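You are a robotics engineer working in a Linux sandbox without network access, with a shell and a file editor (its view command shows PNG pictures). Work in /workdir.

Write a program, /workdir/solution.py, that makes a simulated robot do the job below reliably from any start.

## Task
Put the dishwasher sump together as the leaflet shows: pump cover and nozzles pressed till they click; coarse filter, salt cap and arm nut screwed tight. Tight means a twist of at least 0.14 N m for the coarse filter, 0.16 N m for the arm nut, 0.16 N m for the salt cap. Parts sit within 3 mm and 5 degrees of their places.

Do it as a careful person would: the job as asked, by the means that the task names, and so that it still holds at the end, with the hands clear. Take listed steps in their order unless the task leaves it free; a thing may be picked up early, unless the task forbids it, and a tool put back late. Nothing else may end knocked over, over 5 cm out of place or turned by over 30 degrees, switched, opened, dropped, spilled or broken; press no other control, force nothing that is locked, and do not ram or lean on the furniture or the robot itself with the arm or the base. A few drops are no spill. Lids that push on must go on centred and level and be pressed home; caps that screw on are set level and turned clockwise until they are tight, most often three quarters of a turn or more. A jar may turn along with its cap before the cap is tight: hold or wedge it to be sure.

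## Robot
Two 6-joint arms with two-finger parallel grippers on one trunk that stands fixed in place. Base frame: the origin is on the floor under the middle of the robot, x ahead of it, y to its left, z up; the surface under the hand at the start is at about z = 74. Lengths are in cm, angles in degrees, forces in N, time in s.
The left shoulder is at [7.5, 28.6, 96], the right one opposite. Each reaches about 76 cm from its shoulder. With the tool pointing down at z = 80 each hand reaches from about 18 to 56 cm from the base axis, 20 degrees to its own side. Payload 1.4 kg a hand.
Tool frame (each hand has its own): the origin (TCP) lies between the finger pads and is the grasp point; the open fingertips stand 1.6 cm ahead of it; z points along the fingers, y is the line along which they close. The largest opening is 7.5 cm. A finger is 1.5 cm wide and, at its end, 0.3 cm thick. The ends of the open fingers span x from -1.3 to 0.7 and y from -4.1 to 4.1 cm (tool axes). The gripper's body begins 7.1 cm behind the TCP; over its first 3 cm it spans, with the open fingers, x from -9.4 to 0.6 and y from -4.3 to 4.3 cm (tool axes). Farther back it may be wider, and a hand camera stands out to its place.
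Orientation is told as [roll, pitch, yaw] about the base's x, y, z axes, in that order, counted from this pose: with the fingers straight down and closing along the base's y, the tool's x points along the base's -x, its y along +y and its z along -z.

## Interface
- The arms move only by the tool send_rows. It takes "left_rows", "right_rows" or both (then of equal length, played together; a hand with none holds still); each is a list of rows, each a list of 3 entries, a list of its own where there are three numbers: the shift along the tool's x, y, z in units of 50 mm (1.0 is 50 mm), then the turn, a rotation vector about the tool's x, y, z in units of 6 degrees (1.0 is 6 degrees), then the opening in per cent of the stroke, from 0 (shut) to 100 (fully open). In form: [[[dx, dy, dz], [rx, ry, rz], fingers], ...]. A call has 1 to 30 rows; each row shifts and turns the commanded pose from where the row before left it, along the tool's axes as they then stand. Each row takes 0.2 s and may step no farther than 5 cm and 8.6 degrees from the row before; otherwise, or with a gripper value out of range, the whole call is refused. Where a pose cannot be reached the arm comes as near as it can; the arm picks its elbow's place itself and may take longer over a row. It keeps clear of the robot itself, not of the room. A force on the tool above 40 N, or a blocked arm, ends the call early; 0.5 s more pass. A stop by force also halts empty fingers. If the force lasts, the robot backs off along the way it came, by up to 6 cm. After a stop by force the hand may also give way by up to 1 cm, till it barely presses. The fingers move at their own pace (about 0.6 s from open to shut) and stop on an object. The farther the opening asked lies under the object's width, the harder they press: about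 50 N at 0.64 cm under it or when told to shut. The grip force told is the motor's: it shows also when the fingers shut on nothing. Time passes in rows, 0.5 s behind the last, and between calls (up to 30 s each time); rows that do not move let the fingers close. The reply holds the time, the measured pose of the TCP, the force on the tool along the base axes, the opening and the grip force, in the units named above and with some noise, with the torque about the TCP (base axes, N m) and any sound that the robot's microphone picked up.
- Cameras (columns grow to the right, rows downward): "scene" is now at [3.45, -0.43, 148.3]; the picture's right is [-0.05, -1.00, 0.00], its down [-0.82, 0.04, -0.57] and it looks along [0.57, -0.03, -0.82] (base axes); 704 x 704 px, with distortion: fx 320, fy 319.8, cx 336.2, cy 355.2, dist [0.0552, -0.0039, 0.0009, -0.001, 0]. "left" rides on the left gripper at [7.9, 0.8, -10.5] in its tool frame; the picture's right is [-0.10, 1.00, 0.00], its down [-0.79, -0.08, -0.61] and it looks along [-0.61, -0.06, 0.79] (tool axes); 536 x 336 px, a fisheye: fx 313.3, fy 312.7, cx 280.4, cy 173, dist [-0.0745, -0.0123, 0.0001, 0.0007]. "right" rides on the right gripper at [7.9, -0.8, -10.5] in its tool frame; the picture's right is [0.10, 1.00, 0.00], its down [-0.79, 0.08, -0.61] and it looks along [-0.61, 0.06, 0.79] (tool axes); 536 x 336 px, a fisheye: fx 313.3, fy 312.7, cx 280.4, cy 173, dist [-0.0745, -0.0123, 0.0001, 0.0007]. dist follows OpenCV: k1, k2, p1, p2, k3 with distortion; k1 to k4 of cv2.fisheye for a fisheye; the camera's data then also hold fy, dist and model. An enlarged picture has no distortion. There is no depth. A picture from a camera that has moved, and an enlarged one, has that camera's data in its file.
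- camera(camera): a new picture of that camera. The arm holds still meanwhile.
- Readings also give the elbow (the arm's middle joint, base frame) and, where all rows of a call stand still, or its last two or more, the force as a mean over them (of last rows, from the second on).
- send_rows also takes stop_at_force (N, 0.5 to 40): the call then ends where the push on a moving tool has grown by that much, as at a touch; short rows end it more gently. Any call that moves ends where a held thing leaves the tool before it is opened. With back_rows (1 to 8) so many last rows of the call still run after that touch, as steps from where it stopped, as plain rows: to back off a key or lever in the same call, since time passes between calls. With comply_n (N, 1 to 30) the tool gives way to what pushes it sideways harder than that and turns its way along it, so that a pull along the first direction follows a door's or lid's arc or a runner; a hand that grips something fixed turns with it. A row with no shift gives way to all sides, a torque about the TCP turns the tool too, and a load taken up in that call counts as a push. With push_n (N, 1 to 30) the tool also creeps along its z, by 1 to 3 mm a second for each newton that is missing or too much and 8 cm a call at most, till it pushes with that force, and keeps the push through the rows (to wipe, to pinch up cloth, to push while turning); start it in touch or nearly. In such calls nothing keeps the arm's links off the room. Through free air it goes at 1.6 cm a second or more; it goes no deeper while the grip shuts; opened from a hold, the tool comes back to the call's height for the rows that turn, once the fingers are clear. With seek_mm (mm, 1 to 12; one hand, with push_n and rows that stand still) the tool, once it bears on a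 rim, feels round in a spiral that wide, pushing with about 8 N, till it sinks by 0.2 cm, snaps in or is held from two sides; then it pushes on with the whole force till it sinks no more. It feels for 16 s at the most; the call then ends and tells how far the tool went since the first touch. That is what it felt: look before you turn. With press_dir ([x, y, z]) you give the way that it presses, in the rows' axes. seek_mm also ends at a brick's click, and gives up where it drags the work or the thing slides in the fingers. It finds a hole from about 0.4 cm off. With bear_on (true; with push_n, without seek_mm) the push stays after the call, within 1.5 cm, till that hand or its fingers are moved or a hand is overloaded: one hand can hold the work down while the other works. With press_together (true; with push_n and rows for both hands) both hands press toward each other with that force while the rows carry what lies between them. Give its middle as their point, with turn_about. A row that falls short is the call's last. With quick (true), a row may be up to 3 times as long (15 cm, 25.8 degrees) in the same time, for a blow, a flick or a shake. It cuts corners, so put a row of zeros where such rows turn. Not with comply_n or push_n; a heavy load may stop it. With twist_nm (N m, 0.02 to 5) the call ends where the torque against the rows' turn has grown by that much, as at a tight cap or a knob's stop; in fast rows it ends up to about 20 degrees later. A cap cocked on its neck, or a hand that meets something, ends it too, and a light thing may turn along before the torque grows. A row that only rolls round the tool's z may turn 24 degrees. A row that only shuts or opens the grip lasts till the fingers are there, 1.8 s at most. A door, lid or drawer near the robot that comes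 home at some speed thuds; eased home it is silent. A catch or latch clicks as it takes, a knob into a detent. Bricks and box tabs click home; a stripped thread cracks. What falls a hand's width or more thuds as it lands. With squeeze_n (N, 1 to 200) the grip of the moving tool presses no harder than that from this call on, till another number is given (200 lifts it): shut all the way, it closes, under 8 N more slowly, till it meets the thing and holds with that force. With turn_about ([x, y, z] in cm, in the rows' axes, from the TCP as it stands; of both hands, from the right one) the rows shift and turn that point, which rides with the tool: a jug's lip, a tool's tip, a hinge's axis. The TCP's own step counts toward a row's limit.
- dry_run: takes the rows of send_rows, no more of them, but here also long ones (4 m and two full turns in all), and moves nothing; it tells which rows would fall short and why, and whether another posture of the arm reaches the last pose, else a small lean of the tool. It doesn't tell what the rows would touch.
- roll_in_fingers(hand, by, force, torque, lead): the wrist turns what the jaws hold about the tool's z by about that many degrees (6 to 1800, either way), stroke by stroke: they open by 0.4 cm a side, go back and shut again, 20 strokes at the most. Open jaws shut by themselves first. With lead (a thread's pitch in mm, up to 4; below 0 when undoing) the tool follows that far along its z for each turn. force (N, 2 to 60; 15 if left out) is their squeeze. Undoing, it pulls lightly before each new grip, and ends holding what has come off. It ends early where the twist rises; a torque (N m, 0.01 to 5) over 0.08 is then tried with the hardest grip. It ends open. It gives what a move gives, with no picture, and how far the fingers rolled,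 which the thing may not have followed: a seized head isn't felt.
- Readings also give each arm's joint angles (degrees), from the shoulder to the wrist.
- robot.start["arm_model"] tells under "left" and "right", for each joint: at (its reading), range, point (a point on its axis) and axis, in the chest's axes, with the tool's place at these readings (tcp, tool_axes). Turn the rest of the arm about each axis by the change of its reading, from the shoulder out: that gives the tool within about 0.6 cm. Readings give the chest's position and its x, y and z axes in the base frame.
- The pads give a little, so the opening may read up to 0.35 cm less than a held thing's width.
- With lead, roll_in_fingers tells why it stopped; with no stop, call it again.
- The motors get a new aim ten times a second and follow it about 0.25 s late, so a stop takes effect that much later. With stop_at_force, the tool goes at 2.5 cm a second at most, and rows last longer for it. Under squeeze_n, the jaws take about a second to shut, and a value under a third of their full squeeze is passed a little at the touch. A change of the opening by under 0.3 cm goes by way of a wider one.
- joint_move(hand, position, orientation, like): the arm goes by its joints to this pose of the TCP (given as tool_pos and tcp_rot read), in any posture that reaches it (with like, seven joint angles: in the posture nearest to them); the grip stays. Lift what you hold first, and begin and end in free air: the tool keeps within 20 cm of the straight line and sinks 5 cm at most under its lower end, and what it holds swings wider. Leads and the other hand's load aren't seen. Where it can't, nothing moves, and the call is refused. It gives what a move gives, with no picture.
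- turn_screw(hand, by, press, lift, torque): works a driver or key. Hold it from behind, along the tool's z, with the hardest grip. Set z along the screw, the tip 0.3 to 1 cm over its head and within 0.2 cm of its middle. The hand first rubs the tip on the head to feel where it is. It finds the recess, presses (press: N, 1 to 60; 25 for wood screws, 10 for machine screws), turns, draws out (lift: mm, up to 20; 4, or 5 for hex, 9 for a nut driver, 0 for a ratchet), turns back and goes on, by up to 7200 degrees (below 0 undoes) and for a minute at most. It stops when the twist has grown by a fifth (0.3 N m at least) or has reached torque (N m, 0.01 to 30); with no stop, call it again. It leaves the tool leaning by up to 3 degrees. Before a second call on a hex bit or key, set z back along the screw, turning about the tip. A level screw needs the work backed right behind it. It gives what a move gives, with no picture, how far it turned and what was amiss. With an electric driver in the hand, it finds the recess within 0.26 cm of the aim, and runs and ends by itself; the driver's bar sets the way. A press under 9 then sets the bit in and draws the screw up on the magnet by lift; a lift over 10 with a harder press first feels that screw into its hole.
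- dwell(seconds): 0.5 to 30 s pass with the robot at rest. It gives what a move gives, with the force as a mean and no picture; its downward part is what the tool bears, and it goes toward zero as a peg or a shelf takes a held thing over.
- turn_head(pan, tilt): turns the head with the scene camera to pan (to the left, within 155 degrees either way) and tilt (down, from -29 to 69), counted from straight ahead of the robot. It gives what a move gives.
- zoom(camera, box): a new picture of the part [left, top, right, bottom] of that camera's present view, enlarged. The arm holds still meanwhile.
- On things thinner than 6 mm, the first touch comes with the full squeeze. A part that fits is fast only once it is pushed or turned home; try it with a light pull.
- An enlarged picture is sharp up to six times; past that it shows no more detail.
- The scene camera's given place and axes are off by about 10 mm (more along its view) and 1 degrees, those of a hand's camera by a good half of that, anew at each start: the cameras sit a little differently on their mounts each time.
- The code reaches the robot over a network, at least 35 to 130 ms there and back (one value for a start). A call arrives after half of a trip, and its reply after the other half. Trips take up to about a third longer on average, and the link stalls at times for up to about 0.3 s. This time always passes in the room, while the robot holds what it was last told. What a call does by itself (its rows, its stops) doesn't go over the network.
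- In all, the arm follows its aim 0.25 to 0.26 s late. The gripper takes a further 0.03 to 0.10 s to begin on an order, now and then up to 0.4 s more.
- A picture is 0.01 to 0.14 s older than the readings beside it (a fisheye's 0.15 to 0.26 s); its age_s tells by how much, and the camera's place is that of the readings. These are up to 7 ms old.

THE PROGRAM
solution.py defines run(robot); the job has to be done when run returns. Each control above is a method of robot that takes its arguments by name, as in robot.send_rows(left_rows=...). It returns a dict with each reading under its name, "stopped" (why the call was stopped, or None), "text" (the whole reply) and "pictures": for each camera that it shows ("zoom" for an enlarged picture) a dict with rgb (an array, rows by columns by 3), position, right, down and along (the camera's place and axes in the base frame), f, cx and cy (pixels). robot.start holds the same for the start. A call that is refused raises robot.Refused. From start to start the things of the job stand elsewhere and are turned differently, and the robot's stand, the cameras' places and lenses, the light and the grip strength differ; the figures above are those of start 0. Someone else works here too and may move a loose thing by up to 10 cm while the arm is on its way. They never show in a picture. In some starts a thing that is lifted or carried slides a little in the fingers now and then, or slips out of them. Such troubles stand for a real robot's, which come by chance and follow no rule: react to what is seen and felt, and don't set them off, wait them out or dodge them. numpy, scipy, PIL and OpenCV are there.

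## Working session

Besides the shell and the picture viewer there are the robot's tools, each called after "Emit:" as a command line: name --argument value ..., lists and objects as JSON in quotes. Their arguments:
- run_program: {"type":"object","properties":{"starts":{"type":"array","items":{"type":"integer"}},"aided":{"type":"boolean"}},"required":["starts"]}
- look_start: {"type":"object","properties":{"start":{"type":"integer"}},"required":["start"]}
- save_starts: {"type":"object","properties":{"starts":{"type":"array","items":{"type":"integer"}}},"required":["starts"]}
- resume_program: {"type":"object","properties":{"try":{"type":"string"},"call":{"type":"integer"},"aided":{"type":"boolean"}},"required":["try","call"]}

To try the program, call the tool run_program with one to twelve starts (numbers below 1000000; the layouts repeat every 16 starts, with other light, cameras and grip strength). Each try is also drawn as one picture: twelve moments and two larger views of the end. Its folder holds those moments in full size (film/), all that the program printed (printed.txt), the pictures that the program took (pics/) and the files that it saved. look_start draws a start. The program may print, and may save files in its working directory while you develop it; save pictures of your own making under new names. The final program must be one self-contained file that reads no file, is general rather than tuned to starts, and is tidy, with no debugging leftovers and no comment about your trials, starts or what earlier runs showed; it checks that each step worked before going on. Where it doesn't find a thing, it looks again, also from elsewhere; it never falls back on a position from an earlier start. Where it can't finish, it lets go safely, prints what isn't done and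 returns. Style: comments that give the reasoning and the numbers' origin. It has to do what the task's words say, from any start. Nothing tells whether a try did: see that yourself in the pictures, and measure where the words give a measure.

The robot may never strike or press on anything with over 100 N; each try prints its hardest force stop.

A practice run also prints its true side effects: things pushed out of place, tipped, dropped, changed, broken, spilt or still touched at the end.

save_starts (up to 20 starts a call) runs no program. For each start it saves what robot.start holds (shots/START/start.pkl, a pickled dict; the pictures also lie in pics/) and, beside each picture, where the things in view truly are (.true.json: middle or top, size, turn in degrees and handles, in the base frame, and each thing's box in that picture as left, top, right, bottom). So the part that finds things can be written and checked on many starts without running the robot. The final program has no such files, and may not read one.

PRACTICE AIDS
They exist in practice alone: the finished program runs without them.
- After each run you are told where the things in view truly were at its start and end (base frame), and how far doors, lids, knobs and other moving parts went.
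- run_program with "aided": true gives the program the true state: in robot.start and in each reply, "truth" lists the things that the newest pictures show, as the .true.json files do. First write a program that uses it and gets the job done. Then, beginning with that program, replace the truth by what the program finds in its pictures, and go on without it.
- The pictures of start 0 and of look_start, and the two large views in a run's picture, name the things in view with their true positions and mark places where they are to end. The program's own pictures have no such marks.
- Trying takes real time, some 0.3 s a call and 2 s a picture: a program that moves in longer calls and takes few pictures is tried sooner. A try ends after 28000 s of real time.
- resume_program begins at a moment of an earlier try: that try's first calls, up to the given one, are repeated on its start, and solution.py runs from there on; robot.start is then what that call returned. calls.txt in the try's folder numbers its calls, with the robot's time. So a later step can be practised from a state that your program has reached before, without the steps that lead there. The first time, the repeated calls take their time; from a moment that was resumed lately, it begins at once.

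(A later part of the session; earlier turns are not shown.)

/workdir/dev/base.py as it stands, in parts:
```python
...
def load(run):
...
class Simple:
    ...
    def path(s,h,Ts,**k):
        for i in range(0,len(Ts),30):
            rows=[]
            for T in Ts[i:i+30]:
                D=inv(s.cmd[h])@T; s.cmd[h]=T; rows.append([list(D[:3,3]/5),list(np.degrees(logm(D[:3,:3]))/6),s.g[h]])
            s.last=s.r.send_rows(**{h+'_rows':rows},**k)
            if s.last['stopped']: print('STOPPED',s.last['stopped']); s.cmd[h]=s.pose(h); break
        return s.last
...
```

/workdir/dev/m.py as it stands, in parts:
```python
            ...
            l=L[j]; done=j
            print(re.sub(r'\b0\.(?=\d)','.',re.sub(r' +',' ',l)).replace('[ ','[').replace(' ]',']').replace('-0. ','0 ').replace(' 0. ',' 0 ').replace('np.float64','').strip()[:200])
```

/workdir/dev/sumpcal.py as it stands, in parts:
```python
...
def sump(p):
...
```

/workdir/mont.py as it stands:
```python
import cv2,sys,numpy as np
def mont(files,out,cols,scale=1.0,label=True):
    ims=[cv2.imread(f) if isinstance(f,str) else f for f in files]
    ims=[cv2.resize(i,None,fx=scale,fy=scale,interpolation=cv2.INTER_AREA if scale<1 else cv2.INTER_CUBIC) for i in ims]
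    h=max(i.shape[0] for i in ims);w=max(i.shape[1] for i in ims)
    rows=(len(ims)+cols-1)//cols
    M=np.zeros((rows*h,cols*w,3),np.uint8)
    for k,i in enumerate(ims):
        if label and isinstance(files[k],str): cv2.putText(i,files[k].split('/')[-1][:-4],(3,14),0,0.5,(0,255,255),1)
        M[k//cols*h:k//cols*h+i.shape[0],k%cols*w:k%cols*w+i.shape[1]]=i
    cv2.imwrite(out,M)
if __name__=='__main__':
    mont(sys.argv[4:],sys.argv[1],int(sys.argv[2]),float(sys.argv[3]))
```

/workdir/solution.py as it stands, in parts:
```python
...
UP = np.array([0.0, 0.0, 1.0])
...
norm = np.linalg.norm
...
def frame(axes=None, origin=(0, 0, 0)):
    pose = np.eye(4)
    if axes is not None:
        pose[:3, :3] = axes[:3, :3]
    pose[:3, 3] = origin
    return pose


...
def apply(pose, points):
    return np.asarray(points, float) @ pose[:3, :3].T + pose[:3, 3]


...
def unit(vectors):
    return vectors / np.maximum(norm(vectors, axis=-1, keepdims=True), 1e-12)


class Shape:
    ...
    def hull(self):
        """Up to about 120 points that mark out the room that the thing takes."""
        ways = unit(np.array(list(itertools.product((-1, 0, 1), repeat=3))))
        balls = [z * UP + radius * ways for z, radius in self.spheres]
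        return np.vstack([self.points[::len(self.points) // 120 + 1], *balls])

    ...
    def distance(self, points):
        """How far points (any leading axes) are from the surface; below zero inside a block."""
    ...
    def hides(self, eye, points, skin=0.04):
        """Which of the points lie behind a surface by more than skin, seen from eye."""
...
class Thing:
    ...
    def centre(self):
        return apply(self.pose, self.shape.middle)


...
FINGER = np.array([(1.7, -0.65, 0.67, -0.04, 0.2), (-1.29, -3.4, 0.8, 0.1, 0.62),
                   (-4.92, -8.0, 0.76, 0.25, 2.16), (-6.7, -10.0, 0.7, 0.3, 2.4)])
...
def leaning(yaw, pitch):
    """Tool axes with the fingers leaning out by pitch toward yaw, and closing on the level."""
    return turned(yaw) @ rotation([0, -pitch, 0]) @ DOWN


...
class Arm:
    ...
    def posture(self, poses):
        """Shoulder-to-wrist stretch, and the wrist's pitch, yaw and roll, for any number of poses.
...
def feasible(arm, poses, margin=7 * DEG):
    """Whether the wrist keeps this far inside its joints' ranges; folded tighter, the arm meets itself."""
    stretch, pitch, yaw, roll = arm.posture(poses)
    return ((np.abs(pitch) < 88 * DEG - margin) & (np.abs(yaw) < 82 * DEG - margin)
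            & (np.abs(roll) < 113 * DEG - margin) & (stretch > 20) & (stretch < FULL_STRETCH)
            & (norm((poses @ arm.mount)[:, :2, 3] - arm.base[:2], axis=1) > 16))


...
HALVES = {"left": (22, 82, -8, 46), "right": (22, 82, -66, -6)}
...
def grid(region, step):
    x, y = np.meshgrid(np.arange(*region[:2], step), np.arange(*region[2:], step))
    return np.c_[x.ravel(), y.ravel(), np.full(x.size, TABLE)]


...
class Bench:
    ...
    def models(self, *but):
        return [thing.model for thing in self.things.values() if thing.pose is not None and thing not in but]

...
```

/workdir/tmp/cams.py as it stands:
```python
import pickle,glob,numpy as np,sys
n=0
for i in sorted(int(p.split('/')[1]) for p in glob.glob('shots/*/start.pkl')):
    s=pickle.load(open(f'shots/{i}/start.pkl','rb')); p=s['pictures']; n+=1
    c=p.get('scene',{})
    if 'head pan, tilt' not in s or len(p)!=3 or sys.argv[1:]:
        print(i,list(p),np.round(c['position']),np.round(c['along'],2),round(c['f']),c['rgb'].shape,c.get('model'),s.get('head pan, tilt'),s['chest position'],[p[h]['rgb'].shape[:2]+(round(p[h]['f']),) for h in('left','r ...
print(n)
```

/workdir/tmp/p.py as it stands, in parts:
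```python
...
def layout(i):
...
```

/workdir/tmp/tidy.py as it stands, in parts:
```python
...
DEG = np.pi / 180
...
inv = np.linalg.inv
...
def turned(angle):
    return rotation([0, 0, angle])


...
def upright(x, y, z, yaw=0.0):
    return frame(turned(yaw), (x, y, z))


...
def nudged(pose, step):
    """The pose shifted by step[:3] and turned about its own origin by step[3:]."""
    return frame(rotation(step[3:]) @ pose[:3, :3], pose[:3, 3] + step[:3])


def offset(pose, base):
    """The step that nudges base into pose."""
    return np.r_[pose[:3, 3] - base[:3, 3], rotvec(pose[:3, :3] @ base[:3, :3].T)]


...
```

View /workdir/tmp/a.jpg

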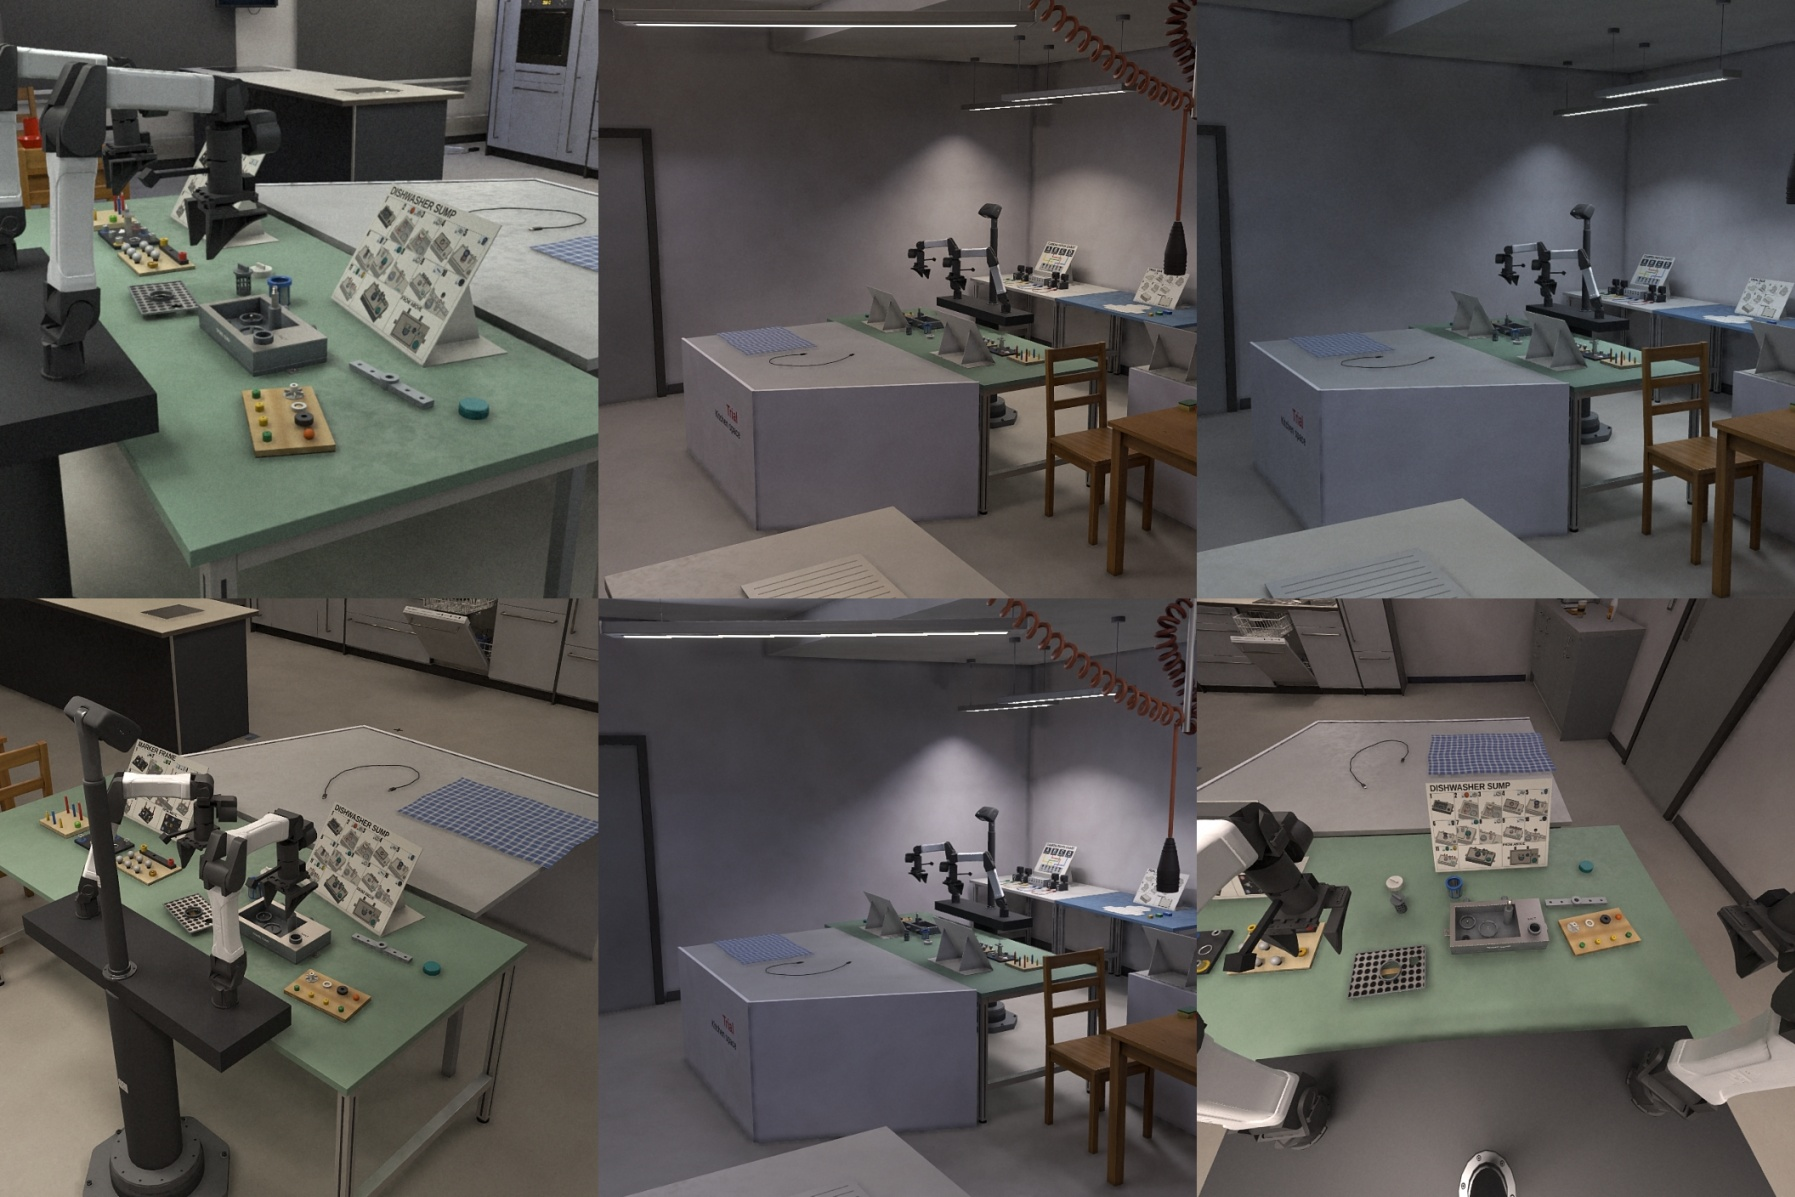

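```bash
cd /workdir && python tmp/cams.py; python - <<'E'
import cv2,numpy as np,json,glob,pickle
ims=[cv2.imread(f'shots/{i}/pics/000_{h}.png')[::-1,::-1] for i in (2003,3001,3004) for h in('left','right')]
cv2.imwrite('tmp/a.jpg',np.vstack([np.hstack(ims[i:i+2]) for i in(0,2,4)]))
S=set()
for f in glob.glob('shots/*/pics/*.true.json'):
    for t in json.load(open(f))['things']:
        if 'marker ball' in t['name'] or 'thumb' in t['name']: S.add((t['name'],tuple(t['centre'])))
print(S)
for f in sorted(glob.glob('runs/033_start2002/pics/*zoom.json'))[:14]:
    d=json.load(open(f)); print(f,cv2.imread(f[:-4]+'png').shape,d['f'],d['cx'],d['cy'],d['position'])
P=[pickle.load(open(f,'rb')) for f in glob.glob('shots/*/start.pkl')]
for h in('left','right'):
    a=np.array([p[h+'_tool_pos']+p[h+'_tcp_rot'] for p in P]); print(h,a.min(0),a.max(0))
E
```

```text
2003 ['scene', 'right', 'left'] [ -21. -143.  141.] [ 0.46  0.82 -0.35] 969 (704, 704, 3) radial None [-0.02, -0.01, 96.01] [(336, 536, 313), (336, 536, 313)]
3001 ['scene', 'right', 'left'] [ -14. -150.  140.] [ 0.41  0.85 -0.34] 969 (704, 704, 3) radial None [-0.0, 0.01, 96.02] [(336, 536, 313), (336, 536, 313)]
3004 ['scene', 'right', 'left'] [343. 479. 199.] [-0.48 -0.86 -0.19] 969 (704, 704, 3) radial None [0.01, 0.01, 96.01] [(336, 536, 313), (336, 536, 313)]
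456780 ['scene', 'right', 'left'] [322. 453. 169.] [-0.47 -0.87 -0.14] 969 (704, 704, 3) radial None [-0.01, -0.0, 95.99] [(336, 536, 313), (336, 536, 313)]
567891 ['scene', 'right', 'left'] [-103. -157.  218.] [ 0.62  0.58 -0.53] 969 (704, 704, 3) radial None [0.03, 0.01, 95.99] [(336, 536, 313), (336, 536, 313)]
890124 ['scene', 'right', 'left'] [338. 478. 204.] [-0.47 -0.86 -0.2 ] 969 (704, 704, 3) radial None [0.0, 0.01, 96.01] [(336, 536, 313), (336, 536, 313)]
56
{('brass thumb nut', (44.5, 49.5, 75.7)), ('marker ball', (42.0, 55.0, 76.5))}
runs/033_start2002/pics/004_zoom.json (536, 536, 3) 468.7 268.8 228.8 [17.39, 38.69, 107.12]
runs/033_start2002/pics/007_zoom.json (536, 536, 3) 470.7 272.3 227.5 [17.34, -38.56, 107.25]
runs/033_start2002/pics/010_zoom.json (704, 704, 3) 471.0 331.7 315.2 [3.15, -1.08, 148.05]
runs/033_start2002/pics/011_zoom.json (704, 704, 3) 1753.9 352.7 367.6 [3.15, -1.08, 148.05]
runs/033_start2002/pics/013_zoom.json (704, 704, 3) 472.7 331.0 316.1 [3.15, -1.08, 148.05]
runs/033_start2002/pics/014_zoom.json (704, 704, 3) 757.8 593.6 280.1 [3.15, -1.08, 148.05]
runs/033_start2002/pics/015_zoom.json (704, 704, 3) 723.4 89.7 339.3 [3.15, -1.08, 148.05]
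runs/033_start2002/pics/018_zoom.json (536, 536, 3) 349.3 265.3 278.7 [31.89, -17.58, 100.12]
runs/033_start2002/pics/019_zoom.json (536, 536, 3) 292.2 200.3 279.5 [31.89, -17.58, 100.12]
runs/033_start2002/pics/021_zoom.json (536, 536, 3) 304.4 247.3 278.4 [26.52, -8.38, 97.83]
runs/033_start2002/pics/024_zoom.json (536, 536, 3) 1368.0 173.0 663.5 [34.86, -39.7, 87.5]
runs/033_start2002/pics/026_zoom.json (536, 536, 3) 1772.1 158.5 569.8 [35.09, -40.61, 85.64]
runs/033_start2002/pics/033_zoom.json (536, 536, 3) 1804.1 167.4 412.4 [35.01, -40.63, 85.85]
runs/033_start2002/pics/037_zoom.json (536, 536, 3) 1806.8 155.6 403.4 [35.14, -1.59, 87.7]
left [ 26.27   3.01 101.31  -1.3   -1.3   -0.5 ] [ 30.77  41.54 101.71   0.8    0.2    0.3 ]
right [ 20.9  -51.46 101.35  -1.1   -0.2   -0.4 ] [ 3.3460e+01 -2.2660e+01  1.0167e+02  3.0000e-01  8.0000e-01  1.0000e-01]
```

View /workdir/tmp/a.jpg

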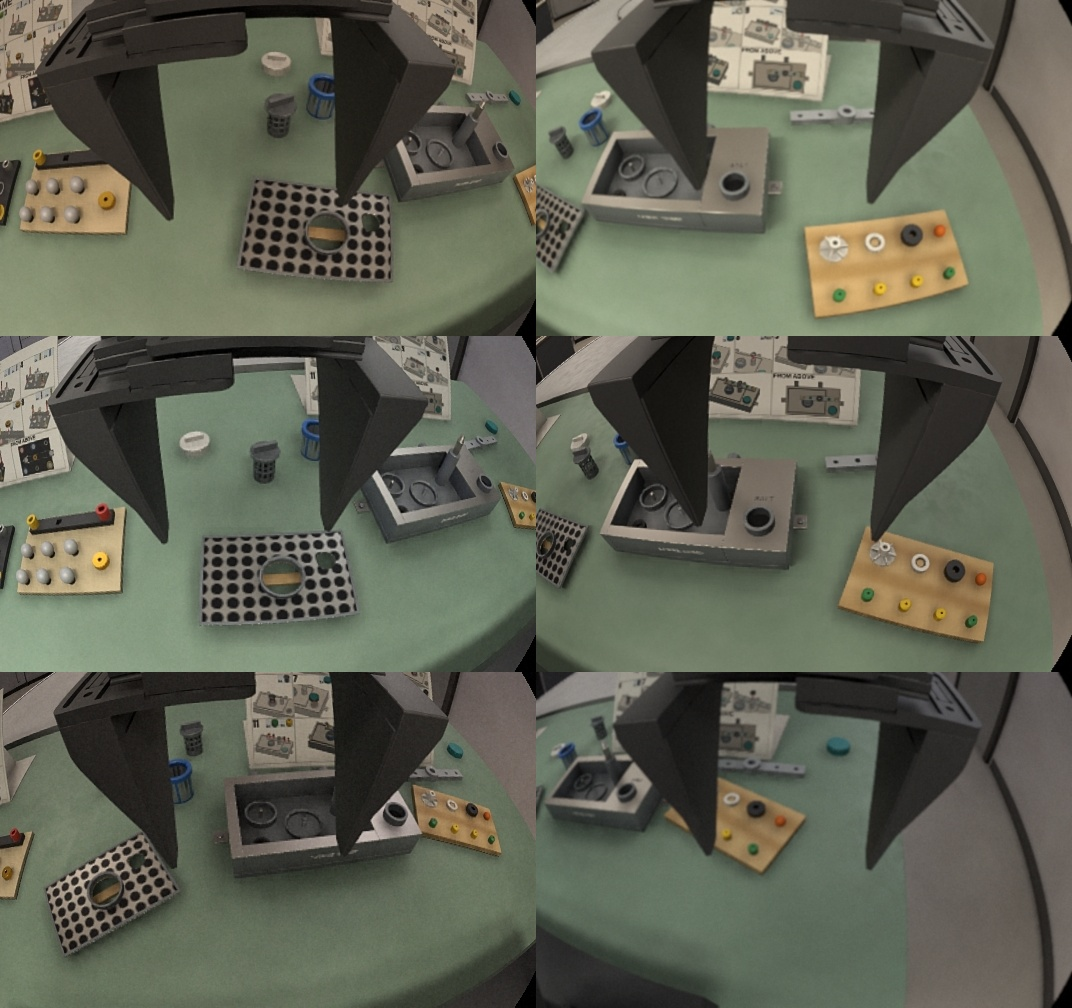

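```bash
cd /workdir && cat > tmp/t9.py <<'E'
import sys; sys.path.insert(0,'/workdir/dev')
from lib import *
np.set_printoptions(precision=1,suppress=True,linewidth=200)
S=upright(48.98,-7.23,74,-np.pi/2); out={'left':[],'right':[]}
for r in sorted(glob.glob('runs/030_*')+glob.glob('runs/032_*')):
    cks=sorted(glob.glob(r+'/ck_*.pkl'),key=lambda s:int(s.split('_')[-1][:-4]))
    d=pickle.load(open(cks[3],'rb')); C=S@inv(d['things']['sump'])
    for h in out:
        a=d['arms'][h]; read,nd,_=a['error'].sightings[0]; true=C@nudged(read,nd)
        o=offset(true@a['mount'],read@a['mount']); R=turned(-np.arctan2(*(read[:3,3]-a['base'])[1::-1]))
        out[h].append(np.r_[R@o[:3],R@o[3:]/DEG,R@offset(true,read)[:3]])
for h in out:
    a=np.array(out[h]); print(h); print(a.T); print(a.mean(0),a.std(0))
E
python tmp/t9.py
```

```text
left
[[-0.3 -0.4 -0.2 -0.  -0.3 -0.1  0.1 -0.  -0.3 -0.  -0.4 -0.  -0.  -0.1 -0.1 -0. ]
 [-0.2 -0.2  0.3  0.   0.6  0.4  0.8  0.5 -0.5  0.6  1.6 -0.2  0.2  0.7  1.6  0.7]
 [ 0.4  0.   0.2  0.5  0.2  0.   0.1  0.2  0.2  0.1  0.6  0.1  0.1  0.4  0.5  0.5]
 [-1.9 -1.9 -0.3  2.1 -2.2  0.6  0.9  1.3  0.8  0.6 -0.8  2.   1.2  0.3 -0.2  0.4]
 [ 1.4 -0.3  0.2  2.7  1.1 -0.6 -1.  -0.2 -1.2  0.3  4.7 -1.7 -0.8  3.3  4.9  3.1]
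 [ 4.7  1.9 -0.5  1.1  0.6 -2.4 -5.5 -2.8  0.2 -2.9 -1.3 -2.4 -2.5  0.7 -1.7  0.1]
 [-0.5 -0.4 -0.3 -0.4 -0.5 -0.1  0.1 -0.  -0.1 -0.1 -1.1  0.1  0.  -0.6 -0.9 -0.5]
 [ 0.3 -0.   0.2  0.6  0.4  0.  -0.   0.2 -0.4  0.1  1.3 -0.4 -0.   0.9  1.3  0.8]
 [ 0.2  0.1  0.2 -0.1  0.1  0.1  0.3  0.2  0.4  0.1 -0.2  0.4  0.3 -0.2 -0.4 -0.1]]
[-0.2  0.4  0.3  0.2  1.  -0.8 -0.3  0.3  0.1] [0.2 0.6 0.2 1.3 2.1 2.3 0.3 0.5 0.2]
right
[[-0.1  0.1 -0.3  0.1 -0.4 -0.3 -0.3 -0.  -0.1 -0.3 -0.7 -0.3 -0.2 -0.1 -0.1  0.1]
 [-0.4 -0.6 -0.4 -0.8  0.5 -0.4 -0.5 -1.  -0.6 -0.2  0.9 -0.7 -0.6 -0.8 -0.7 -1.5]
 [ 0.4  0.5  0.1  0.5 -0.   0.2  0.3  0.5  0.3  0.4 -0.   0.1  0.5  0.3  0.4  0.5]
 [ 0.6 -1.2 -0.9 -0.8  0.2  1.4  2.5 -0.1  0.   2.2  1.8 -0.   1.6  0.4 -1.6 -1.6]
 [ 1.8  3.3 -2.2  2.3 -3.3 -0.5 -0.6  0.9  0.5  1.3 -3.3 -2.   1.9  1.7 -0.3  1.7]
 [-0.6  0.2  3.1  2.1 -0.2  1.2  0.4  3.6  2.3 -1.9 -3.1  4.1 -0.6  1.2  3.6  6.1]
 [-0.3 -0.3 -0.1 -0.2  0.  -0.2 -0.2 -0.2 -0.2 -0.4 -0.2 -0.1 -0.4 -0.3 -0.1 -0.2]
 [-0.4 -0.7  0.1 -0.6  0.4 -0.  -0.1 -0.3 -0.2 -0.3  0.6  0.1 -0.5 -0.6 -0.3 -0.6]
 [ 0.1 -0.1  0.6  0.1  0.6  0.3  0.4  0.3  0.2  0.2  0.6  0.4  0.1  0.   0.4  0.1]]
[-0.2 -0.5  0.3  0.3  0.2  1.3 -0.2 -0.2  0.3] [0.2 0.5 0.2 1.3 2.  2.3 0.1 0.4 0.2]
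```

```bash
cd /workdir && cp -r src tmp/src_033 && cp solution.py tmp/sol_033.py && cat > tmp/t10.py <<'E'
import sys; sys.path.insert(0,'/workdir/tmp')
from p import *
side=sys.argv[1]; sg=1 if side=='left' else -1
Js=[layout(i) for i in range(16)]; arm=Js[0].arms[side]; sump=Js[0].sump
lens=arm.lens
def fish(c):
    th=np.arctan2(norm(c[...,:2],axis=-1),c[...,2]); return unit(c[...,:2])*(313*th)[...,None]+(280,173)
blind=np.zeros((336,536),np.uint8)
bodies = [list(itertools.product((-10, 0.7), (-9, 9), (-5.8, -9)))]
for s_, index in itertools.product((-1, 1), range(len(FINGER) - 1)):
    bodies.append([(x, s_ * (y + .1), row[0]) for row in FINGER[index:index + 2] for x in row[1:3] for y in row[3:]])
for b in bodies:
    b=np.array(b,float); w=np.random.dirichlet(np.ones(len(b))*.15,60000); u=fish(apply(inv(arm.mount),w@b)).astype(int); u=u[(u>=0).all(1)&(u<(536,336)).all(1)]; blind[u[:,1],u[:,0]]=1
blind=cv2.dilate(cv2.morphologyEx(blind,cv2.MORPH_CLOSE,np.ones((9,9))),np.ones((5,5))); m=8; blind[:m]=blind[-m:]=1; blind[:,:22]=blind[:,-12:]=1
def vis(cam,P):
    u=np.clip(fish(apply(inv(cam),P)),0,(535,335)).astype(int); return blind[u[...,1],u[...,0]]==0
rng=np.random.default_rng(0); parts=[]; own=[]
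for J in Js:
    for t in J.loose:
        if t.pose is not None and (t.centre[1]+7)*sg>0:
            h=apply(t.pose,t.shape.hull[rng.integers(len(t.shape.hull),size=16)]); parts.append(h); own.append((J,t))
parts=np.array(parts); moved=parts+np.c_[rng.normal(0,4,(len(parts),2)),np.zeros(len(parts))][:,None]
G=grid(np.add(HALVES[side],(4,-4,0,0)),3)+UP; G=G[sump.shape.distance(apply(inv(sump.pose),G))>1]; SH=apply(sump.pose,sump.shape.hull)
res=[]
for x,y,yaw,p in itertools.product(range(10,46,3),range(0,58,4),range(-70,40,8),range(-8,30,4)):
    poses=np.array([frame(leaning(sg*yaw*DEG,p*DEG),(x,sg*y,z)) for z in range(94,122,1)])
    ok=feasible(arm,poses,7*DEG)&(arm.posture(poses)[0]>22)
    if not ok.any(): continue
    T=poses[ok][-1]; cam=T@arm.mount; eye=cam[:3,3]
    if norm(eye[:2])<15 or norm(eye[:2]-arm.base[:2])<17: continue
    sv=vis(cam,SH).mean()
    if sv<.75: continue
    a=(vis(cam,parts).mean(1)>.8).mean(); b=(vis(cam,moved).mean(1)>.8).mean()
    g=vis(cam,G)&~sump.shape.hides(apply(inv(sump.pose),eye),apply(inv(sump.pose),G))
    el=np.arcsin(unit(eye-parts.mean(1))[:,2]).min()/DEG
    res.append((a+b+g.mean()+el/40+sv/2,(x,sg*y,T[2,3],sg*yaw,p),eye.round(),round(sv,2),round(a,2),round(b,2),round(g.mean(),2),round(el),g))
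res.sort(key=lambda r:-r[0])
def occl(eye):
    o=[]
    for h,(J,t) in zip(parts,own):
        hid=np.zeros(len(h),bool)
        if t is J.board: continue
        for sh,P in J.models(t,J.board): hid|=sh.hides(apply(inv(P),eye),apply(inv(P),h),.5)
        o.append(hid.mean())
    return (np.array(o)>.3).sum(),(np.array(o)>.6).sum()
for r in res[:8]: print(*r[1:-1],*occl(r[2]))
print('second')
f=res[0]; r2=sorted([r for r in res if norm(r[2]-f[2])>15],key=lambda r:-(r[-1]|f[-1]).mean()*4-r[0])
for r in r2[:8]: print(*r[1:-1],round((r[-1]|f[-1]).mean(),2),*occl(r[2]))
E
(python tmp/t10.py left > tmp/o1 & python tmp/t10.py right > tmp/o2; wait; cat tmp/o1 tmp/o2 | sed 's/np.float64//')
```

```text
(22, 8, (105.0), -14, 16) [ 12.  11. 113.] 0.92 1.0 0.94 0.8 30 0 0
(34, 52, (104.0), -22, 24) [ 24.  57. 110.] 1.0 0.98 0.94 0.84 26 0 0
(28, 48, (106.0), -14, 24) [ 17.  52. 112.] 0.98 0.97 0.94 0.85 26 0 0
(31, 56, (103.0), -22, 28) [ 20.  61. 109.] 1.0 1.0 0.97 0.87 23 0 0
(31, 52, (104.0), -22, 28) [ 20.  57. 110.] 1.0 0.98 0.94 0.87 24 0 0
(28, 52, (105.0), -14, 24) [ 17.  56. 111.] 0.93 0.98 0.97 0.85 25 0 0
(25, 48, (105.0), -14, 28) [ 14.  52. 111.] 1.0 0.98 0.94 0.86 24 0 0
(25, 8, (104.0), -14, 12) [ 16.  11. 113.] 0.86 0.98 0.92 0.77 31 0 0
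second
(22, 56, (102.0), -14, 28) [ 11.  60. 108.] 0.98 1.0 0.98 0.87 20 0.96 0 0
(25, 56, (103.0), -14, 24) [ 14.  60. 109.] 0.93 1.0 0.97 0.86 22 0.96 0 0
(31, 56, (102.0), -22, 24) [ 21.  61. 108.] 1.0 0.97 0.94 0.87 23 0.96 0 0
(19, 52, (103.0), -6, 24) [  8.  54. 109.] 0.86 1.0 0.98 0.86 22 0.97 0 0
(16, 52, (102.0), -6, 28) [  4.  54. 108.] 0.9 1.0 0.98 0.87 20 0.97 0 0
(22, 56, (102.0), -14, 24) [ 11.  60. 108.] 0.98 0.97 0.94 0.86 21 0.97 0 0
(19, 48, (104.0), -6, 28) [  7.  50. 110.] 0.93 0.98 0.98 0.87 22 0.95 0 0
(28, 56, (102.0), -22, 28) [ 17.  61. 108.] 1.0 0.95 0.95 0.89 21 0.95 0 0
(28, -12, (104.0), -18, 20) [ 17.  -9. 111.] 0.99 0.99 0.98 0.82 28 1 0
(25, -16, (104.0), -10, 16) [ 15. -15. 112.] 0.96 0.99 0.98 0.81 29 1 0
(28, -16, (103.0), -10, 12) [ 18. -15. 112.] 0.97 0.99 0.98 0.78 30 1 0
(28, -16, (105.0), -18, 20) [ 17. -13. 112.] 1.0 0.97 0.94 0.82 30 1 0
(28, -12, (103.0), -18, 16) [ 18. -10. 111.] 0.97 0.99 0.99 0.81 28 1 0
(22, -12, (104.0), -10, 20) [ 11. -11. 111.] 0.95 0.99 0.99 0.84 27 1 0
(31, -12, (103.0), -18, 16) [ 21. -10. 111.] 0.99 0.99 0.98 0.78 29 1 0
(22, -12, (104.0), -10, 24) [ 11. -11. 110.] 0.99 1.0 0.99 0.83 26 1 0
second
(16, -48, (101.0), 6, 28) [  4. -50. 107.] 1.0 0.97 0.95 0.88 24 0.98 1 0
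(19, -48, (103.0), 6, 24) [  8. -50. 109.] 1.0 0.95 0.94 0.86 27 0.96 1 0
(16, -48, (103.0), -2, 24) [  4. -48. 109.] 0.91 0.91 0.91 0.89 26 0.99 1 0
(22, -52, (103.0), 14, 24) [ 11. -56. 109.] 1.0 0.97 0.94 0.84 28 0.96 1 0
(19, -52, (102.0), 14, 28) [  8. -56. 108.] 1.0 0.97 0.95 0.87 26 0.96 1 0
(22, -48, (104.0), 6, 20) [ 11. -50. 111.] 0.98 0.94 0.93 0.84 30 0.96 1 0
(22, -52, (103.0), 14, 28) [ 11. -56. 109.] 1.0 0.98 0.94 0.84 28 0.96 1 0
(16, -52, (102.0), 6, 28) [  4. -54. 108.] 1.0 0.94 0.94 0.89 25 0.97 1 0
```

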